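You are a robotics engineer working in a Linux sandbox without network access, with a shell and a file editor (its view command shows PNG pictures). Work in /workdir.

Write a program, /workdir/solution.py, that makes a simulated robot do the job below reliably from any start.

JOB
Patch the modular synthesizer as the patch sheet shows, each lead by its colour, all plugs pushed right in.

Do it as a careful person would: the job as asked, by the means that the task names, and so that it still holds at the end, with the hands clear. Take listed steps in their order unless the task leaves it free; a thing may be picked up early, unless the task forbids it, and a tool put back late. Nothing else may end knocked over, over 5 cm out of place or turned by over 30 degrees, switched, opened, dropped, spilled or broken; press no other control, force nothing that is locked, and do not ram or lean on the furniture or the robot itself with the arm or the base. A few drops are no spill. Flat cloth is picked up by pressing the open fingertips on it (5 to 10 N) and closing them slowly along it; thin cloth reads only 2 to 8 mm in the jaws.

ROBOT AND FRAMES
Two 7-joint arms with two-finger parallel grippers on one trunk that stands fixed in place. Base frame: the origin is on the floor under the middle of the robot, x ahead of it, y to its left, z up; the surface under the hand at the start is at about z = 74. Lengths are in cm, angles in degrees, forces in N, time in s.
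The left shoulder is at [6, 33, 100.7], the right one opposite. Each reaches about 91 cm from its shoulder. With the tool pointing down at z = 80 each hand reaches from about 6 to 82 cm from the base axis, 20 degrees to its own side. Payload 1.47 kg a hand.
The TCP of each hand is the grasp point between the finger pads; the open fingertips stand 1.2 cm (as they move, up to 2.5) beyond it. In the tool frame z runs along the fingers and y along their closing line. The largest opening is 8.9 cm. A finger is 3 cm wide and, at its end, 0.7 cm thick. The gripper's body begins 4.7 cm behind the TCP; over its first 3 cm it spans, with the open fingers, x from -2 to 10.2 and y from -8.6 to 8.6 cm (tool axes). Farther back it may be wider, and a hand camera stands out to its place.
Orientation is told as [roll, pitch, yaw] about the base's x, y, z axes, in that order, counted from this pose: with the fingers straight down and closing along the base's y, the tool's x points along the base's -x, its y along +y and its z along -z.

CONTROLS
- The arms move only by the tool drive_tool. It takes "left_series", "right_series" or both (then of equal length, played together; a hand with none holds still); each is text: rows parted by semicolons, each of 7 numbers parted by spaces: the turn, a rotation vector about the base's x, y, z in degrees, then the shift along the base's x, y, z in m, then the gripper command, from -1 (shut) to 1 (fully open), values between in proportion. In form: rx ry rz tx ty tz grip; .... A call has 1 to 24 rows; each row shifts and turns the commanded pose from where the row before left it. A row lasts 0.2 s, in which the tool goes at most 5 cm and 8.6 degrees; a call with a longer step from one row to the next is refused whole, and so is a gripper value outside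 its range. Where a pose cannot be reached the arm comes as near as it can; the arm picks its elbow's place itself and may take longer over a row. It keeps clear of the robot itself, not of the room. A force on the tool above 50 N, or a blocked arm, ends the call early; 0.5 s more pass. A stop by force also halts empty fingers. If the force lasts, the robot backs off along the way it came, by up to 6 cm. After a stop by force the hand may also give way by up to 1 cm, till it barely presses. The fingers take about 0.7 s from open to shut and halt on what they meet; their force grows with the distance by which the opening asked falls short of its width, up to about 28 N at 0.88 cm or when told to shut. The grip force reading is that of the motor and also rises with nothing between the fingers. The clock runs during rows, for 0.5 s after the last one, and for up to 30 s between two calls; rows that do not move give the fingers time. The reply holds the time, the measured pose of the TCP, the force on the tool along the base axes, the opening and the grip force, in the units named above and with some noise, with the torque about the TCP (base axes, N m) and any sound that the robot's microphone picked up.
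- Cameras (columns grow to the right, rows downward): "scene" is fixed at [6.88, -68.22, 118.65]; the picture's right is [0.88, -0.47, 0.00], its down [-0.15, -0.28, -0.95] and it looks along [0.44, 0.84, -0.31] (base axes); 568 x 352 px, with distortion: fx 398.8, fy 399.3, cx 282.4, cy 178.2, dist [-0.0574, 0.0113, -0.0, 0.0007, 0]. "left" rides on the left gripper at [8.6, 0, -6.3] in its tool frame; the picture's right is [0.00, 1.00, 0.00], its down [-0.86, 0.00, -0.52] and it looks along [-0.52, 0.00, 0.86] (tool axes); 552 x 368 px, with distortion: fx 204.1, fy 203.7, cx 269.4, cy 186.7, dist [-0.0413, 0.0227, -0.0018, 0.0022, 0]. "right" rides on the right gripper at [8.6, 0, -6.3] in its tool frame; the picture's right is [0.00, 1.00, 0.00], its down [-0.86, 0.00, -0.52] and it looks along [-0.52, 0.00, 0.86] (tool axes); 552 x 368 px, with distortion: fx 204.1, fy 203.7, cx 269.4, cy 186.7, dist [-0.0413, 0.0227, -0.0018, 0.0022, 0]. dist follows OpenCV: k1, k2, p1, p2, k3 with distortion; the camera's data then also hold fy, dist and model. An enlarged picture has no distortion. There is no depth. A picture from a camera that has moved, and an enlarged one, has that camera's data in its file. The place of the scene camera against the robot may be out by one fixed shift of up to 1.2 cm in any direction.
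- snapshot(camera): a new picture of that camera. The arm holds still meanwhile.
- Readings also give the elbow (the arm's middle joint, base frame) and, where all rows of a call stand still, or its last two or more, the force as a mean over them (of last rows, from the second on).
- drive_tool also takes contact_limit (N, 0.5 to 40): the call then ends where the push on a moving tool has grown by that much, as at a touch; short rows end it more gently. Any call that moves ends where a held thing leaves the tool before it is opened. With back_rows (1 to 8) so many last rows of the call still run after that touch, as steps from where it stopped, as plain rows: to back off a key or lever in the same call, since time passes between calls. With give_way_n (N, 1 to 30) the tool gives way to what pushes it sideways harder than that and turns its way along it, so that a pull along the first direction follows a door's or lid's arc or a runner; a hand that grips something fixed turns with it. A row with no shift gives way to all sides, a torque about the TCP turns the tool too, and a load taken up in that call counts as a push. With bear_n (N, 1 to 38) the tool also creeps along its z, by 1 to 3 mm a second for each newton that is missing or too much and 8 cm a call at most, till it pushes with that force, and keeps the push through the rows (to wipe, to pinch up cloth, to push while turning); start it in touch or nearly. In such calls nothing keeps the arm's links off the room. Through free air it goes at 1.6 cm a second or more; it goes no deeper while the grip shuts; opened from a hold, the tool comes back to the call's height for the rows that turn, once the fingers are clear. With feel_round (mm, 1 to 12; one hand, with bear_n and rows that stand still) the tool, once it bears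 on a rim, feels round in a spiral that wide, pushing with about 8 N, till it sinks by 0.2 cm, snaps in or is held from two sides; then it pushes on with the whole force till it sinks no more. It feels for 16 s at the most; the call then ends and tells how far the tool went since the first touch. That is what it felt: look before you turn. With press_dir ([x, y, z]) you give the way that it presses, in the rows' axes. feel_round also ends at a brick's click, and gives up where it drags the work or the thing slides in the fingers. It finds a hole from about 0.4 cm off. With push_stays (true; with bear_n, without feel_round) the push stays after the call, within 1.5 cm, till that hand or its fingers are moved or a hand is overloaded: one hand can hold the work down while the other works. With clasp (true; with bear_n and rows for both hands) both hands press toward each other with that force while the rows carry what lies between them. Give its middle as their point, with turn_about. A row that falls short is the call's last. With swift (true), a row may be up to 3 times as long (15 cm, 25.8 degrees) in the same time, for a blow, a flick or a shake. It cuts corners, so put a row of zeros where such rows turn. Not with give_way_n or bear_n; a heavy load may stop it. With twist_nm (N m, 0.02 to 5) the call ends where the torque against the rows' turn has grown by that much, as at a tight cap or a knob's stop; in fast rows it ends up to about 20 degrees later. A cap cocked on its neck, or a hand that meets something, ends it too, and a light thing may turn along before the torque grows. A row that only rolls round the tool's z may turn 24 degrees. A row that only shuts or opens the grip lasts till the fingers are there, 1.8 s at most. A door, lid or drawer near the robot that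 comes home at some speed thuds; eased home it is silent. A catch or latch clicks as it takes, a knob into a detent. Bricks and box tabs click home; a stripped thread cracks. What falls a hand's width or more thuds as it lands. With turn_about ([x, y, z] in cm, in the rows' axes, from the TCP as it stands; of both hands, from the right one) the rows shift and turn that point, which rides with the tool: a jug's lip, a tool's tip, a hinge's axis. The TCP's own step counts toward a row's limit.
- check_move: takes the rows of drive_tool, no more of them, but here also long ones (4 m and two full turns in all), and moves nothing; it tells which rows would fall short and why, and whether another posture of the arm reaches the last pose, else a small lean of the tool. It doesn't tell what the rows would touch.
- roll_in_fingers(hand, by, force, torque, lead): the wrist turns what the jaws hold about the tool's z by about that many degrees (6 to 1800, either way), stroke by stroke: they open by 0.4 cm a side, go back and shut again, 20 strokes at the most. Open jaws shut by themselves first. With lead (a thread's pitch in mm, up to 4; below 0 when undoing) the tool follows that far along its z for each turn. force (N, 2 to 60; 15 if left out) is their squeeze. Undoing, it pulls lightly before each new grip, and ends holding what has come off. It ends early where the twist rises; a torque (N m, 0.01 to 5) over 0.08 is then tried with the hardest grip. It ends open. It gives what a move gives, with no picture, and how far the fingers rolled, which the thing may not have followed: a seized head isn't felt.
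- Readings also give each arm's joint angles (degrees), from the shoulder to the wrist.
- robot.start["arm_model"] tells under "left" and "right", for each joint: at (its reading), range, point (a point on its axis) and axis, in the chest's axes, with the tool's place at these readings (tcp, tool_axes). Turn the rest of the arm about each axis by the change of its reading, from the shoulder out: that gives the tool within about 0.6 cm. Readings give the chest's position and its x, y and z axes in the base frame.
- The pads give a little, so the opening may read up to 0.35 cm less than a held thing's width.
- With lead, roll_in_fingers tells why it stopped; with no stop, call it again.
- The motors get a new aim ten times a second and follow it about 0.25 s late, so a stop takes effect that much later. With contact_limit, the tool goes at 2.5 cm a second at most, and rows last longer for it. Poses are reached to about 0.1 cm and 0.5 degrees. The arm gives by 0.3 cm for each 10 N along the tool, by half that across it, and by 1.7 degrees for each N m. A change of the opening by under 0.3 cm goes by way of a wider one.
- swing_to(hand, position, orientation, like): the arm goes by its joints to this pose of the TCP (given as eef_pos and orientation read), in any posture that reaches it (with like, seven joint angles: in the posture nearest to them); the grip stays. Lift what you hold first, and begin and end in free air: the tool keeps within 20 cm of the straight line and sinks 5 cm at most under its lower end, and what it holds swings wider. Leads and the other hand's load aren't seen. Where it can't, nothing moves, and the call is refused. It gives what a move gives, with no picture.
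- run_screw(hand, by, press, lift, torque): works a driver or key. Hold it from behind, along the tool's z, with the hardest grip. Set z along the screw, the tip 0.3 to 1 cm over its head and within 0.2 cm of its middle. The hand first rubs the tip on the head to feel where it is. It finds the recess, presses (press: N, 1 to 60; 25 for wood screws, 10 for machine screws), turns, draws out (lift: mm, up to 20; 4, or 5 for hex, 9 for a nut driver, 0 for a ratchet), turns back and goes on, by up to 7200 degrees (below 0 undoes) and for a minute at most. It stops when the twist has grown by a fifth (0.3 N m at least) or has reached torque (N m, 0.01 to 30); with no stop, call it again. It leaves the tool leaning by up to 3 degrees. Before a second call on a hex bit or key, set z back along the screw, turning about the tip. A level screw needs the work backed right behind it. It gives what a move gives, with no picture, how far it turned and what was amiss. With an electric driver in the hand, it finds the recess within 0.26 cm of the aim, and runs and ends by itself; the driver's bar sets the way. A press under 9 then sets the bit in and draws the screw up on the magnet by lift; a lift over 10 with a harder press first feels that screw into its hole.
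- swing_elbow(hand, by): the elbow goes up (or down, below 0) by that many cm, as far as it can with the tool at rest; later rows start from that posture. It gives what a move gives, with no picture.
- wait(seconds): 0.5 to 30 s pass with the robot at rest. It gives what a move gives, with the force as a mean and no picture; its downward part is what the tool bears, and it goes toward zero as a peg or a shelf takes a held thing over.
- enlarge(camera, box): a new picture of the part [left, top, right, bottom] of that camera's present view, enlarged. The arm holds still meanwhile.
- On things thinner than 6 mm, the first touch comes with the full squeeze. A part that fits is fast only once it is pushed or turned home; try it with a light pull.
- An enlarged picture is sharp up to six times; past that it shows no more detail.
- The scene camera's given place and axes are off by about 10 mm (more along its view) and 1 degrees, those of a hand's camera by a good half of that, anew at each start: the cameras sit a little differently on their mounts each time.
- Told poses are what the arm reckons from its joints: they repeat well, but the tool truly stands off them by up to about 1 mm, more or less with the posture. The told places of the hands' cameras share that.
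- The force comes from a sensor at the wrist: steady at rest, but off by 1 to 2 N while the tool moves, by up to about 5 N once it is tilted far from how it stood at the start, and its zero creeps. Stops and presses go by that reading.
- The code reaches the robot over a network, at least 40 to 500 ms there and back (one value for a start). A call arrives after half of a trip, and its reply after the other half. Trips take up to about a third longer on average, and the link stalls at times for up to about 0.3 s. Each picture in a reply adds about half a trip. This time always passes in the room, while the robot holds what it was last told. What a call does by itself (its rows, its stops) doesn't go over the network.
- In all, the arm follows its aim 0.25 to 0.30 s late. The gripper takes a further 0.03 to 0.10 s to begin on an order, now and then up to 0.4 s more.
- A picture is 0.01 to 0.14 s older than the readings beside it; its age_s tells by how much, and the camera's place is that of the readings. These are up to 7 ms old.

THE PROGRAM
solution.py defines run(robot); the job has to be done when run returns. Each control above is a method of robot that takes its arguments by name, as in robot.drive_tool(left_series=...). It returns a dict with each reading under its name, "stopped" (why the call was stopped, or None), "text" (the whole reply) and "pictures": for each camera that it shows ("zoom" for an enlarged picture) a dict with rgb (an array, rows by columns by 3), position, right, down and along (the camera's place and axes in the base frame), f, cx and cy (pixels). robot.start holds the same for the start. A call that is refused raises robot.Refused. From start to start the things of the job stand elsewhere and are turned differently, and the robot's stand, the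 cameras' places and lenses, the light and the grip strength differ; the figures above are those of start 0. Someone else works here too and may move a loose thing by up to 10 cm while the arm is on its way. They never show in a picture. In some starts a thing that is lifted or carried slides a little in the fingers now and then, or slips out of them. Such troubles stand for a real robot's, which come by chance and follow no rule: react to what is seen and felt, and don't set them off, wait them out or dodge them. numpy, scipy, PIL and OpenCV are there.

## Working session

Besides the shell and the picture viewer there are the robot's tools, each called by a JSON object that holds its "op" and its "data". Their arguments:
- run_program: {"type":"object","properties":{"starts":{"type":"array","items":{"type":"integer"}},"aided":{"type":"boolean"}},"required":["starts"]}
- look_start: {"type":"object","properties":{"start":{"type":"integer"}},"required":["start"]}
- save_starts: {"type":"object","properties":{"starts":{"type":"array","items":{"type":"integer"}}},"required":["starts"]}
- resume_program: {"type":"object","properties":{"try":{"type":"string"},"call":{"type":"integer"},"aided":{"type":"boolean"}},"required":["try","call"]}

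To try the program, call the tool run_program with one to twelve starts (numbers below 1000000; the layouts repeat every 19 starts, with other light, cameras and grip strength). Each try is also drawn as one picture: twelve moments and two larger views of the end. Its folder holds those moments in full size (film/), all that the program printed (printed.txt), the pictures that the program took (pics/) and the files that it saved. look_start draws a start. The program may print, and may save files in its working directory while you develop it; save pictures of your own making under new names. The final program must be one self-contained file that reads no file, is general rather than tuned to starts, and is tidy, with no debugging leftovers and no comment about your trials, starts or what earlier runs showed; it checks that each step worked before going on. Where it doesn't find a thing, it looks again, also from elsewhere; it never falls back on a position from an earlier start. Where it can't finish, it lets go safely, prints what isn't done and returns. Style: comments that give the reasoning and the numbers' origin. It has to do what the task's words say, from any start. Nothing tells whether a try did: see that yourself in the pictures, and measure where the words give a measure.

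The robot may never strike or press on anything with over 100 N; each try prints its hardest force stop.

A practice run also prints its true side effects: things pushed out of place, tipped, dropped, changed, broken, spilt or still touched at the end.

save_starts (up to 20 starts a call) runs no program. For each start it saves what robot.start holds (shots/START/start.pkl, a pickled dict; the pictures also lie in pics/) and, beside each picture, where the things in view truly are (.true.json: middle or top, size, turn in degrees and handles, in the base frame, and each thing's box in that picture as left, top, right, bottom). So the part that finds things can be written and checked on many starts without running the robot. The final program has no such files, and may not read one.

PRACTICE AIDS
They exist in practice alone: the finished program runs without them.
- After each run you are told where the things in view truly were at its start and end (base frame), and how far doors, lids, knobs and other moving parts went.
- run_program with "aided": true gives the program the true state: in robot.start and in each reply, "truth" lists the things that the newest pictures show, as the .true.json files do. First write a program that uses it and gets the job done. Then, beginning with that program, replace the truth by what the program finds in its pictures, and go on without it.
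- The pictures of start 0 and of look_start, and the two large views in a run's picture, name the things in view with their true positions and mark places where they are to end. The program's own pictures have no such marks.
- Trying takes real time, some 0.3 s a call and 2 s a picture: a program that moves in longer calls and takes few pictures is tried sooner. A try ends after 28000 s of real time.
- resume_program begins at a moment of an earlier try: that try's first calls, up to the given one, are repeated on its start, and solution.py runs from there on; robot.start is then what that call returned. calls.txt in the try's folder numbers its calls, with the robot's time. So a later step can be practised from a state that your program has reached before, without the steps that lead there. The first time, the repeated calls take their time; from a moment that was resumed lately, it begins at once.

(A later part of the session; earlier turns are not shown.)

View /workdir/runs/040_start315/film.png

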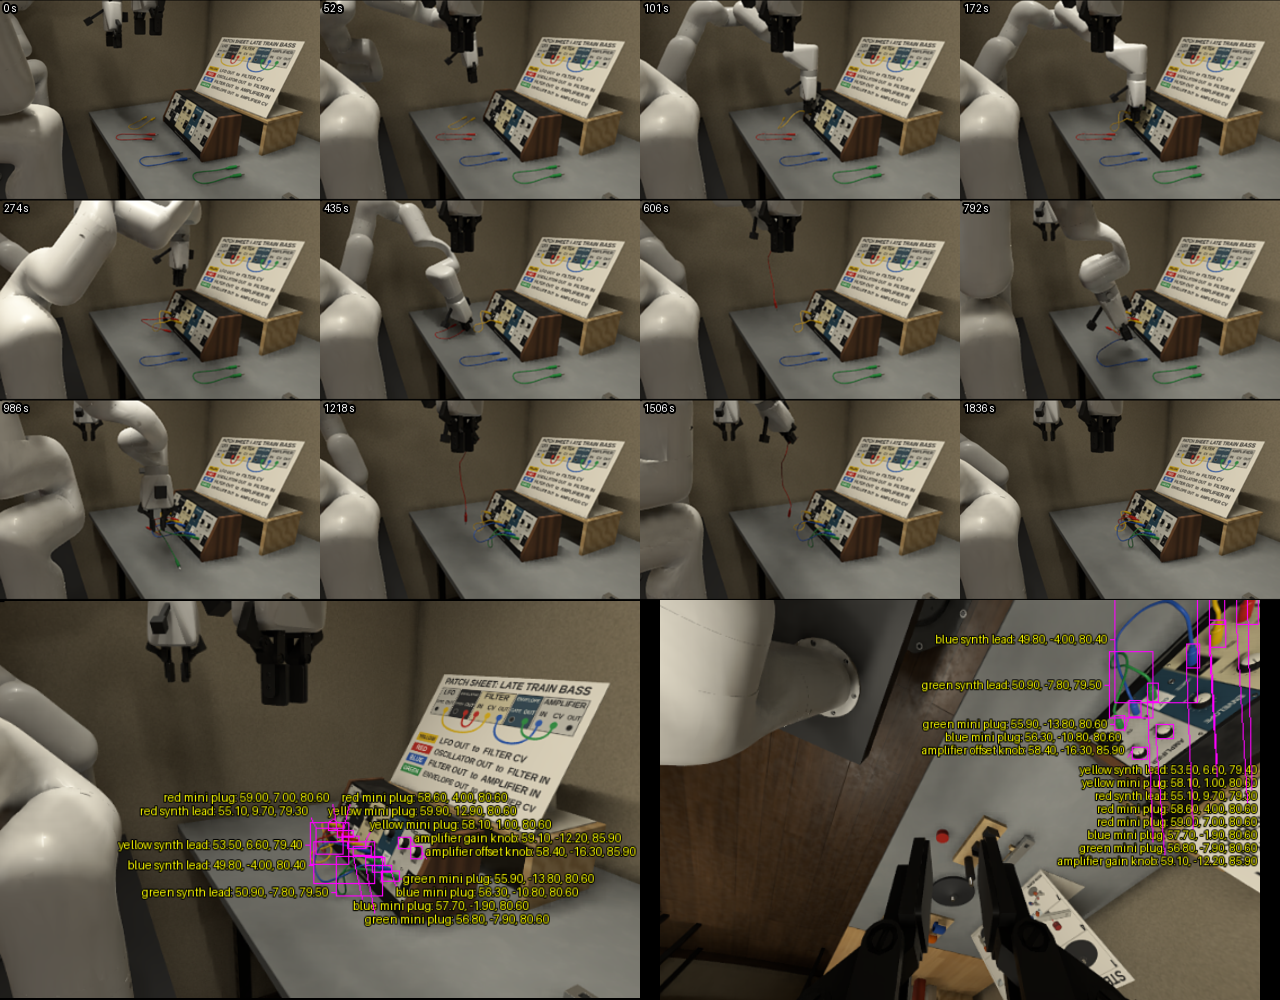

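{"op": "run_program", "data": {"starts": [325,326,327,330,331,335,337], "aided": false}}

```text
start 325: the program ran to its end; ended at 721 s after 437 calls; force stops 0; side effects: none; picture: runs/041_start325/film.png
truly, at the start (base frame, cm): yellow synth lead middle [48.0, 30.9, 74.3]; yellow mini plug middle [56.5, 29.0, 74.5], turned -118.0 degrees; yellow mini plug middle [55.6, 24.6, 74.5], turned -118.0 degrees; red synth lead middle [36.4, -1.9, 74.2]; red mini plug middle [45.2, 2.3, 74.5], turned -77.0 degrees; red mini plug middle [45.0, -2.3, 74.5], turned -77.0 degrees; blue synth lead middle [44.2, -11.3, 74.3]; blue mini plug middle [52.5, -9.0, 74.5], turned -90.0 degrees; blue mini plug middle [53.7, -13.4, 74.5], turned -90.0 degrees; green synth lead middle [40.8, -22.5, 74.3]; green mini plug middle [50.5, -24.1, 74.5], turned -112.0 degrees; green mini plug middle [47.7, -27.7, 74.5], turned -112.0 degrees; lfo rate knob middle [63.9, 13.9, 85.9], turned to -40.0 degrees (shut -140.0, open 140.0); oscillator tune knob middle [63.7, 7.9, 85.9], turned to 25.0 degrees (shut -140.0, open 140.0); filter frequency knob middle [63.5, 2.5, 85.9], turned to -40.0 degrees (shut -140.0, open 140.0); filter resonance knob middle [63.4, -1.7, 85.9], turned to 25.0 degrees (shut -140.0, open 140.0)
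truly, at the end (base frame, cm): yellow synth lead middle [57.2, 5.9, 79.3]; yellow mini plug middle [61.0, 12.5, 80.6], turned -93.0 degrees; yellow mini plug middle [60.6, 0.5, 80.6], turned -137.0 degrees; red synth lead middle [52.2, 5.6, 81.3]; red mini plug middle [60.8, 6.5, 80.6], turned -93.0 degrees; red mini plug middle [60.7, 3.5, 80.6], turned -111.0 degrees; blue synth lead middle [52.2, -5.9, 80.6]; blue mini plug middle [60.5, -2.5, 80.6], turned -95.0 degrees; blue mini plug middle [60.1, -11.5, 80.6], turned -117.0 degrees; green synth lead middle [52.8, -9.6, 80.9]; green mini plug middle [60.0, -14.5, 80.6], turned -92.0 degrees; green mini plug middle [60.3, -8.5, 80.6], turned -117.0 degrees
truly, parts that move: lfo rate knob turns from -140 (shut) to 140 (open) degrees: -40 at the start, -40 to -40 on the way, -40 at the end; oscillator tune knob turns from -140 (shut) to 140 (open) degrees: 25 at the start, 25 to 25 on the way, 25 at the end; filter frequency knob turns from -140 (shut) to 140 (open) degrees: -40 at the start, -40 to -40 on the way, -40 at the end; filter resonance knob turns from -140 (shut) to 140 (open) degrees: 25 at the start, 25 to 25 on the way, 25 at the end; amplifier offset knob turns from -140 (shut) to 140 (open) degrees: 25 at the start, 25 to 25 on the way, 25 at the end; amplifier gain knob turns from -140 (shut) to 140 (open) degrees: -40 at the start, -40 to -40 on the way, -40 at the end; envelope decay knob turns from -140 (shut) to 140 (open) degrees: 70 at the start, 70 to 70 on the way, 70 at the end
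All plugs are right in.

start 326: the program ran to its end; ended at 666 s after 434 calls; force stops 0; side effects: none; picture: runs/041_start326/film.png
truly, at the start (base frame, cm): yellow synth lead middle [36.0, 19.2, 74.3]; yellow mini plug middle [44.3, 21.8, 74.5], turned -89.0 degrees; yellow mini plug middle [45.6, 17.4, 74.5], turned -89.0 degrees; red synth lead middle [31.3, 5.5, 74.3]; red mini plug middle [39.1, 11.5, 74.5], turned -65.0 degrees; red mini plug middle [39.8, 7.0, 74.5], turned -65.0 degrees; blue synth lead middle [34.0, -23.1, 74.3]; blue mini plug middle [42.0, -19.8, 74.5], turned -83.0 degrees; blue mini plug middle [43.7, -24.1, 74.5], turned -83.0 degrees; green synth lead middle [39.3, -31.2, 74.3]; green mini plug middle [48.8, -29.0, 74.5], turned -89.0 degrees; green mini plug middle [47.7, -33.4, 74.5], turned -89.0 degrees; lfo rate knob middle [54.1, 10.8, 85.9], turned to -40.0 degrees (shut -140.0, open 140.0); oscillator tune knob middle [54.7, 4.8, 85.9], turned to 25.0 degrees (shut -140.0, open 140.0); filter frequency knob middle [55.3, -0.6, 85.9], turned to -40.0 degrees (shut -140.0, open 140.0); filter resonance knob middle [55.7, -4.8, 85.9], turned to 25.0 degrees (shut -140.0, open 140.0)
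truly, at the end (base frame, cm): yellow synth lead middle [45.9, 1.6, 79.4]; yellow mini plug middle [52.6, -3.0, 80.6], turned -66.0 degrees; yellow mini plug middle [51.4, 9.0, 80.6], turned -91.0 degrees; red synth lead middle [44.5, -0.5, 80.3]; red mini plug middle [52.3, 0.0, 80.6], turned -65.0 degrees; red mini plug middle [52.0, 3.0, 80.6], turned -82.0 degrees; blue synth lead middle [45.1, -11.3, 80.5]; blue mini plug middle [52.9, -5.9, 80.6], turned -59.0 degrees; blue mini plug middle [53.8, -14.9, 80.6], turned -78.0 degrees; green synth lead middle [45.9, -14.6, 81.7]; green mini plug middle [54.1, -17.9, 80.6], turned -85.0 degrees; green mini plug middle [53.5, -11.9, 80.6], turned -103.0 degrees; amplifier offset knob middle [57.1, -19.7, 85.9], turned to 25.0 degrees (shut -140.0, open 140.0); amplifier gain knob middle [56.7, -15.5, 85.9], turned to -40.0 degrees (shut -140.0, open 140.0); lfo rate knob middle [54.2, 10.8, 85.9], turned to -40.0 degrees (shut -140.0, open 140.0); envelope decay knob middle [56.2, -10.1, 85.9], turned to 70.0 degrees (shut -140.0, open 140.0)
truly, parts that move: lfo rate knob turns from -140 (shut) to 140 (open) degrees: -40 at the start, -40 to -40 on the way, -40 at the end; oscillator tune knob turns from -140 (shut) to 140 (open) degrees: 25 at the start, 25 to 25 on the way, 25 at the end; filter frequency knob turns from -140 (shut) to 140 (open) degrees: -40 at the start, -40 to -40 on the way, -40 at the end; filter resonance knob turns from -140 (shut) to 140 (open) degrees: 25 at the start, 25 to 25 on the way, 25 at the end; amplifier gain knob turns from -140 (shut) to 140 (open) degrees: -40 at the start, -40 to -40 on the way, -40 at the end; amplifier offset knob turns from -140 (shut) to 140 (open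) degrees: 25 at the start, 25 to 25 on the way, 25 at the end; envelope decay knob turns from -140 (shut) to 140 (open) degrees: 70 at the start, 70 to 70 on the way, 70 at the end
All plugs are right in.

start 327: the program ran to its end; ended at 675 s after 418 calls; force stops 0; side effects: none; picture: runs/041_start327/film.png
truly, at the start (base frame, cm): yellow synth lead middle [47.9, 24.2, 74.3]; yellow mini plug middle [55.6, 28.2, 74.5], turned -78.0 degrees; yellow mini plug middle [57.7, 24.1, 74.5], turned -78.0 degrees; red synth lead middle [44.9, 6.8, 74.3]; red mini plug middle [52.2, 13.4, 74.5], turned -61.0 degrees; red mini plug middle [53.4, 8.9, 74.5], turned -61.0 degrees; blue synth lead middle [45.0, -5.5, 74.3]; blue mini plug middle [53.6, -6.4, 74.5], turned -111.0 degrees; blue mini plug middle [53.2, -10.9, 74.5], turned -111.0 degrees; green synth lead middle [38.6, -18.2, 74.2]; green mini plug middle [48.0, -20.7, 74.5], turned -117.0 degrees; green mini plug middle [44.9, -24.0, 74.5], turned -117.0 degrees; amplifier offset knob middle [64.4, -19.8, 85.9], turned to 25.0 degrees (shut -140.0, open 140.0); amplifier gain knob middle [64.4, -15.6, 85.9], turned to -40.0 degrees (shut -140.0, open 140.0); envelope decay knob middle [64.5, -10.2, 85.9], turned to 70.0 degrees (shut -140.0, open 140.0); lfo rate knob middle [64.7, 10.8, 85.9], turned to -40.0 degrees (shut -140.0, open 140.0)
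truly, at the end (base frame, cm): yellow synth lead middle [56.0, 2.6, 78.9]; yellow mini plug middle [61.7, -2.6, 80.6], turned -76.0 degrees; yellow mini plug middle [61.8, 9.4, 80.6], turned -97.0 degrees; red synth lead middle [54.1, 0.6, 80.0]; red mini plug middle [61.7, 0.4, 80.6], turned -64.0 degrees; red mini plug middle [61.7, 3.4, 80.6], turned -85.0 degrees; blue synth lead middle [53.2, -10.2, 81.2]; blue mini plug middle [61.6, -5.6, 80.6], turned -68.0 degrees; blue mini plug middle [61.5, -14.6, 80.6], turned -91.0 degrees; green synth lead middle [53.0, -14.3, 81.5]; green mini plug middle [61.6, -11.6, 80.6], turned -91.0 degrees; green mini plug middle [61.5, -17.6, 80.6], turned -106.0 degrees
truly, parts that move: amplifier offset knob turns from -140 (shut) to 140 (open) degrees: 25 at the start, 25 to 25 on the way, 25 at the end; amplifier gain knob turns from -140 (shut) to 140 (open) degrees: -40 at the start, -40 to -40 on the way, -40 at the end; envelope decay knob turns from -140 (shut) to 140 (open) degrees: 70 at the start, 70 to 70 on the way, 70 at the end; lfo rate knob turns from -140 (shut) to 140 (open) degrees: -40 at the start, -40 to -40 on the way, -40 at the end; filter resonance knob turns from -140 (shut) to 140 (open) degrees: 25 at the start, 25 to 25 on the way, 25 at the end; filter frequency knob turns from -140 (shut) to 140 (open) degrees: -40 at the start, -40 to -40 on the way, -40 at the end; oscillator tune knob turns from -140 (shut) to 140 (open) degrees: 25 at the start, 25 to 25 on the way, 25 at the end
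All plugs are right in.

start 330: the program ran to its end; ended at 683 s after 446 calls; force stops 0; side effects: none; picture: runs/041_start330/film.png
truly, at the start (base frame, cm): yellow synth lead middle [34.6, 43.9, 74.3]; yellow mini plug middle [43.3, 43.7, 74.5], turned -107.0 degrees; yellow mini plug middle [43.2, 39.2, 74.5], turned -107.0 degrees; red synth lead middle [37.6, 33.0, 74.3]; red mini plug middle [47.2, 30.6, 74.5], turned -116.0 degrees; red mini plug middle [44.2, 27.2, 74.5], turned -116.0 degrees; blue synth lead middle [30.6, 8.8, 74.3]; blue mini plug middle [39.2, 8.3, 74.5], turned -109.0 degrees; blue mini plug middle [38.9, 3.8, 74.5], turned -108.0 degrees; green synth lead middle [46.7, -21.6, 74.3]; green mini plug middle [55.4, -17.2, 74.5], turned -76.0 degrees; green mini plug middle [55.3, -21.8, 74.5], turned -76.0 degrees; amplifier gain knob middle [56.4, -2.4, 85.9], turned to -40.0 degrees (shut -140.0, open 140.0); amplifier offset knob middle [56.1, -6.6, 85.9], turned to 25.0 degrees (shut -140.0, open 140.0); envelope decay knob middle [56.8, 3.0, 85.9], turned to 70.0 degrees (shut -140.0, open 140.0); filter resonance knob middle [57.1, 8.4, 85.9], turned to 25.0 degrees (shut -140.0, open 140.0)
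truly, at the end (base frame, cm): yellow synth lead middle [49.9, 16.2, 78.7]; yellow mini plug middle [54.4, 10.7, 80.6], turned -73.0 degrees; yellow mini plug middle [55.3, 22.6, 80.6], turned -93.0 degrees; red synth lead middle [49.1, 11.9, 79.9]; red mini plug middle [54.8, 16.7, 80.6], turned -94.0 degrees; red mini plug middle [54.6, 13.7, 80.6], turned -129.0 degrees; blue synth lead middle [45.7, 3.6, 80.3]; blue mini plug middle [54.2, 7.7, 80.6], turned -69.0 degrees; blue mini plug middle [53.5, -1.3, 80.6], turned -89.0 degrees; green synth lead middle [46.5, 1.3, 81.1]; green mini plug middle [53.3, -4.3, 80.6], turned -103.0 degrees; green mini plug middle [53.8, 1.7, 80.6], turned -120.0 degrees; lfo rate knob middle [58.3, 23.9, 85.9], turned to -40.0 degrees (shut -140.0, open 140.0); oscillator tune knob middle [57.8, 18.0, 85.9], turned to 25.0 degrees (shut -140.0, open 140.0); microphone clip middle [46.5, -33.0, 76.6], turned -90.0 degrees; lock knob middle [36.5, -40.5, 74.9], turned 90.0 degrees
truly, parts that move: amplifier gain knob turns from -140 (shut) to 140 (open) degrees: -40 at the start, -40 to -40 on the way, -40 at the end; amplifier offset knob turns from -140 (shut) to 140 (open) degrees: 25 at the start, 25 to 25 on the way, 25 at the end; envelope decay knob turns from -140 (shut) to 140 (open) degrees: 70 at the start, 70 to 70 on the way, 70 at the end; filter resonance knob turns from -140 (shut) to 140 (open) degrees: 25 at the start, 25 to 25 on the way, 25 at the end; lfo rate knob turns from -140 (shut) to 140 (open) degrees: -40 at the start, -40 to -40 on the way, -40 at the end; oscillator tune knob turns from -140 (shut) to 140 (open) degrees: 25 at the start, 25 to 25 on the way, 25 at the end; filter frequency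 knob turns from -140 (shut) to 140 (open) degrees: -40 at the start, -40 to -40 on the way, -40 at the end
Setback: stopped in row 4 (left hand): the held thing left the tool; the commanded pose is now the measured one.
All plugs are right in.

start 331: the program ran to its end; ended at 783 s after 479 calls; force stops 0; side effects: none; picture: runs/041_start331/film.png
truly, at the start (base frame, cm): yellow synth lead middle [52.4, 34.3, 74.3]; yellow mini plug middle [60.5, 37.7, 74.5], turned -83.0 degrees; yellow mini plug middle [62.2, 33.4, 74.5], turned -83.0 degrees; red synth lead middle [38.2, 23.6, 74.3]; red mini plug middle [47.3, 19.9, 74.5], turned -124.0 degrees; red mini plug middle [43.8, 16.9, 74.5], turned -124.0 degrees; blue synth lead middle [39.9, -0.6, 74.3]; blue mini plug middle [47.8, 2.9, 74.5], turned -82.0 degrees; blue mini plug middle [49.7, -1.3, 74.5], turned -82.0 degrees; green synth lead middle [45.8, -23.4, 74.3]; green mini plug middle [55.5, -24.8, 74.5], turned -111.0 degrees; green mini plug middle [52.8, -28.5, 74.5], turned -111.0 degrees; lfo rate knob middle [60.2, 19.3, 85.9], turned to -40.0 degrees (shut -140.0, open 140.0); oscillator tune knob middle [60.5, 13.3, 85.9], turned to 25.0 degrees (shut -140.0, open 140.0); amplifier offset knob middle [61.6, -11.3, 85.9], turned to 25.0 degrees (shut -140.0, open 140.0); amplifier gain knob middle [61.4, -7.1, 85.9], turned to -40.0 degrees (shut -140.0, open 140.0)
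truly, at the end (base frame, cm): yellow synth lead middle [51.8, 10.6, 79.3]; yellow mini plug middle [57.9, 5.7, 80.6], turned -74.0 degrees; yellow mini plug middle [57.4, 17.7, 80.6], turned -88.0 degrees; red synth lead middle [49.8, 9.2, 79.7]; red mini plug middle [57.7, 11.7, 80.6], turned -90.0 degrees; red mini plug middle [57.8, 8.7, 80.6], turned -64.0 degrees; blue synth lead middle [50.0, -2.3, 80.4]; blue mini plug middle [58.1, 2.7, 80.6], turned -65.0 degrees; blue mini plug middle [58.4, -6.3, 80.6], turned -88.0 degrees; green synth lead middle [50.8, -5.0, 81.4]; green mini plug middle [58.6, -9.3, 80.6], turned -88.0 degrees; green mini plug middle [58.3, -3.3, 80.6], turned -109.0 degrees; lfo rate knob middle [60.2, 19.3, 85.9], turned to -40.0 degrees (shut -140.0, open 140.0)
truly, parts that move: lfo rate knob turns from -140 (shut) to 140 (open) degrees: -40 at the start, -40 to -40 on the way, -40 at the end; oscillator tune knob turns from -140 (shut) to 140 (open) degrees: 25 at the start, 25 to 25 on the way, 25 at the end; amplifier offset knob turns from -140 (shut) to 140 (open) degrees: 25 at the start, 25 to 25 on the way, 25 at the end; amplifier gain knob turns from -140 (shut) to 140 (open) degrees: -40 at the start, -40 to -40 on the way, -40 at the end; envelope decay knob turns from -140 (shut) to 140 (open) degrees: 70 at the start, 70 to 70 on the way, 70 at the end; filter resonance knob turns from -140 (shut) to 140 (open) degrees: 25 at the start, 25 to 25 on the way, 25 at the end; filter frequency knob turns from -140 (shut) to 140 (open) degrees: -40 at the start, -40 to -40 on the way, -40 at the end
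Setback: the red plug does not lie as it seemed.
All plugs are right in.

start 335: the program ran to its end; ended at 633 s after 425 calls; force stops 0; side effects: none; picture: runs/041_start335/film.png
truly, at the start (base frame, cm): yellow synth lead middle [37.4, 33.4, 74.3]; yellow mini plug middle [45.9, 31.7, 74.5], turned -117.0 degrees; yellow mini plug middle [45.0, 27.3, 74.5], turned -117.0 degrees; red synth lead middle [41.1, 13.1, 74.3]; red mini plug middle [48.0, 20.1, 74.5], turned -57.0 degrees; red mini plug middle [49.4, 15.7, 74.5], turned -57.0 degrees; blue synth lead middle [37.6, -1.7, 74.3]; blue mini plug middle [44.9, 3.0, 74.5], turned -73.0 degrees; blue mini plug middle [47.3, -0.9, 74.5], turned -73.0 degrees; green synth lead middle [48.8, -24.2, 74.3]; green mini plug middle [57.7, -20.1, 74.5], turned -77.0 degrees; green mini plug middle [57.4, -24.6, 74.5], turned -77.0 degrees; amplifier offset knob middle [60.0, -7.2, 85.9], turned to 25.0 degrees (shut -140.0, open 140.0); amplifier gain knob middle [60.5, -3.1, 85.9], turned to -40.0 degrees (shut -140.0, open 140.0); envelope decay knob middle [61.2, 2.3, 85.9], turned to 70.0 degrees (shut -140.0, open 140.0); filter resonance knob middle [61.9, 7.7, 85.9], turned to 25.0 degrees (shut -140.0, open 140.0)
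truly, at the end (base frame, cm): yellow synth lead middle [54.6, 15.4, 78.9]; yellow mini plug middle [59.3, 10.1, 80.6], turned -75.0 degrees; yellow mini plug middle [60.7, 22.0, 80.6], turned -98.0 degrees; red synth lead middle [51.4, 14.4, 80.8]; red mini plug middle [60.0, 16.1, 80.6], turned -79.0 degrees; red mini plug middle [59.6, 13.1, 80.6], turned -92.0 degrees; blue synth lead middle [50.3, 4.6, 80.9]; blue mini plug middle [58.9, 7.1, 80.6], turned -100.0 degrees; blue mini plug middle [57.8, -1.8, 80.6], turned -114.0 degrees; green synth lead middle [50.4, 0.5, 81.1]; green mini plug middle [57.4, -4.8, 80.6], turned -96.0 degrees; green mini plug middle [58.2, 1.2, 80.6], turned -123.0 degrees
truly, parts that move: amplifier offset knob turns from -140 (shut) to 140 (open) degrees: 25 at the start, 25 to 25 on the way, 25 at the end; amplifier gain knob turns from -140 (shut) to 140 (open) degrees: -40 at the start, -40 to -40 on the way, -40 at the end; envelope decay knob turns from -140 (shut) to 140 (open) degrees: 70 at the start, 70 to 70 on the way, 70 at the end; filter resonance knob turns from -140 (shut) to 140 (open) degrees: 25 at the start, 25 to 25 on the way, 25 at the end; filter frequency knob turns from -140 (shut) to 140 (open) degrees: -40 at the start, -40 to -40 on the way, -40 at the end; oscillator tune knob turns from -140 (shut) to 140 (open) degrees: 25 at the start, 25 to 25 on the way, 25 at the end; lfo rate knob turns from -140 (shut) to 140 (open) degrees: -40 at the start, -40 to -40 on the way, -40 at the end
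Setback: swing_to was refused: it found no way there; nothing moved.
All plugs are right in.

start 337: the program ran to its end; ended at 872 s after 449 calls; force stops 0; side effects: none; picture: runs/041_start337/film.png
truly, at the start (base frame, cm): yellow synth lead middle [35.5, 13.4, 74.3]; yellow mini plug middle [40.9, 20.2, 74.5], turned -54.0 degrees; yellow mini plug middle [44.5, 17.4, 74.5], turned -54.0 degrees; red synth lead middle [31.5, 0.8, 74.3]; red mini plug middle [41.3, 1.4, 74.5], turned -99.0 degrees; red mini plug middle [39.4, -2.8, 74.5], turned -99.0 degrees; blue synth lead middle [35.8, -19.8, 74.3]; blue mini plug middle [42.5, -14.4, 74.5], turned -66.0 degrees; blue mini plug middle [45.4, -18.0, 74.5], turned -66.0 degrees; green synth lead middle [31.4, -22.9, 74.4]; green mini plug middle [40.7, -24.0, 74.6], turned -109.0 degrees; green mini plug middle [39.2, -27.0, 74.5], turned -106.0 degrees; oscillator tune knob middle [58.0, 7.3, 85.9], turned to 25.0 degrees (shut -140.0, open 140.0); filter frequency knob middle [57.3, 2.0, 85.9], turned to -40.0 degrees (shut -140.0, open 140.0); lfo rate knob middle [58.8, 13.3, 85.9], turned to -40.0 degrees (shut -140.0, open 140.0); filter resonance knob middle [56.8, -2.2, 85.9], turned to 25.0 degrees (shut -140.0, open 140.0)
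truly, at the end (base frame, cm): yellow synth lead middle [46.9, 7.1, 80.7]; yellow mini plug middle [55.7, 12.1, 80.6], turned -81.0 degrees; yellow mini plug middle [54.2, 0.2, 80.6], turned -98.0 degrees; red synth lead middle [46.3, 6.3, 81.7]; red mini plug middle [54.9, 6.2, 80.6], turned -99.0 degrees; red mini plug middle [54.5, 3.2, 80.6], turned -122.0 degrees; blue synth lead middle [45.4, -6.3, 82.3]; blue mini plug middle [52.6, -11.7, 80.6], turned 5.0 degrees; blue mini plug middle [53.8, -2.7, 80.6], turned -96.0 degrees; green synth lead middle [45.4, -9.3, 80.9]; green mini plug middle [52.2, -14.6, 80.6], turned -99.0 degrees; green mini plug middle [53.0, -8.7, 80.6], turned -118.0 degrees; amplifier offset knob middle [54.8, -17.1, 85.9], turned to 25.0 degrees (shut -140.0, open 140.0); amplifier gain knob middle [55.4, -12.9, 85.9], turned to -40.0 degrees (shut -140.0, open 140.0); lfo rate knob middle [58.8, 13.3, 85.9], turned to -40.0 degrees (shut -140.0, open 140.0); envelope decay knob middle [56.1, -7.6, 85.9], turned to 70.0 degrees (shut -140.0, open 140.0)
truly, parts that move: oscillator tune knob turns from -140 (shut) to 140 (open) degrees: 25 at the start, 25 to 25 on the way, 25 at the end; filter frequency knob turns from -140 (shut) to 140 (open) degrees: -40 at the start, -40 to -40 on the way, -40 at the end; lfo rate knob turns from -140 (shut) to 140 (open) degrees: -40 at the start, -40 to -40 on the way, -40 at the end; filter resonance knob turns from -140 (shut) to 140 (open) degrees: 25 at the start, 25 to 25 on the way, 25 at the end; amplifier offset knob turns from -140 (shut) to 140 (open) degrees: 25 at the start, 25 to 25 on the way, 25 at the end; amplifier gain knob turns from -140 (shut) to 140 (open) degrees: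 -40 at the start, -40 to -40 on the way, -40 at the end; envelope decay knob turns from -140 (shut) to 140 (open) degrees: 70 at the start, 70 to 70 on the way, 70 at the end
All plugs are right in.
```

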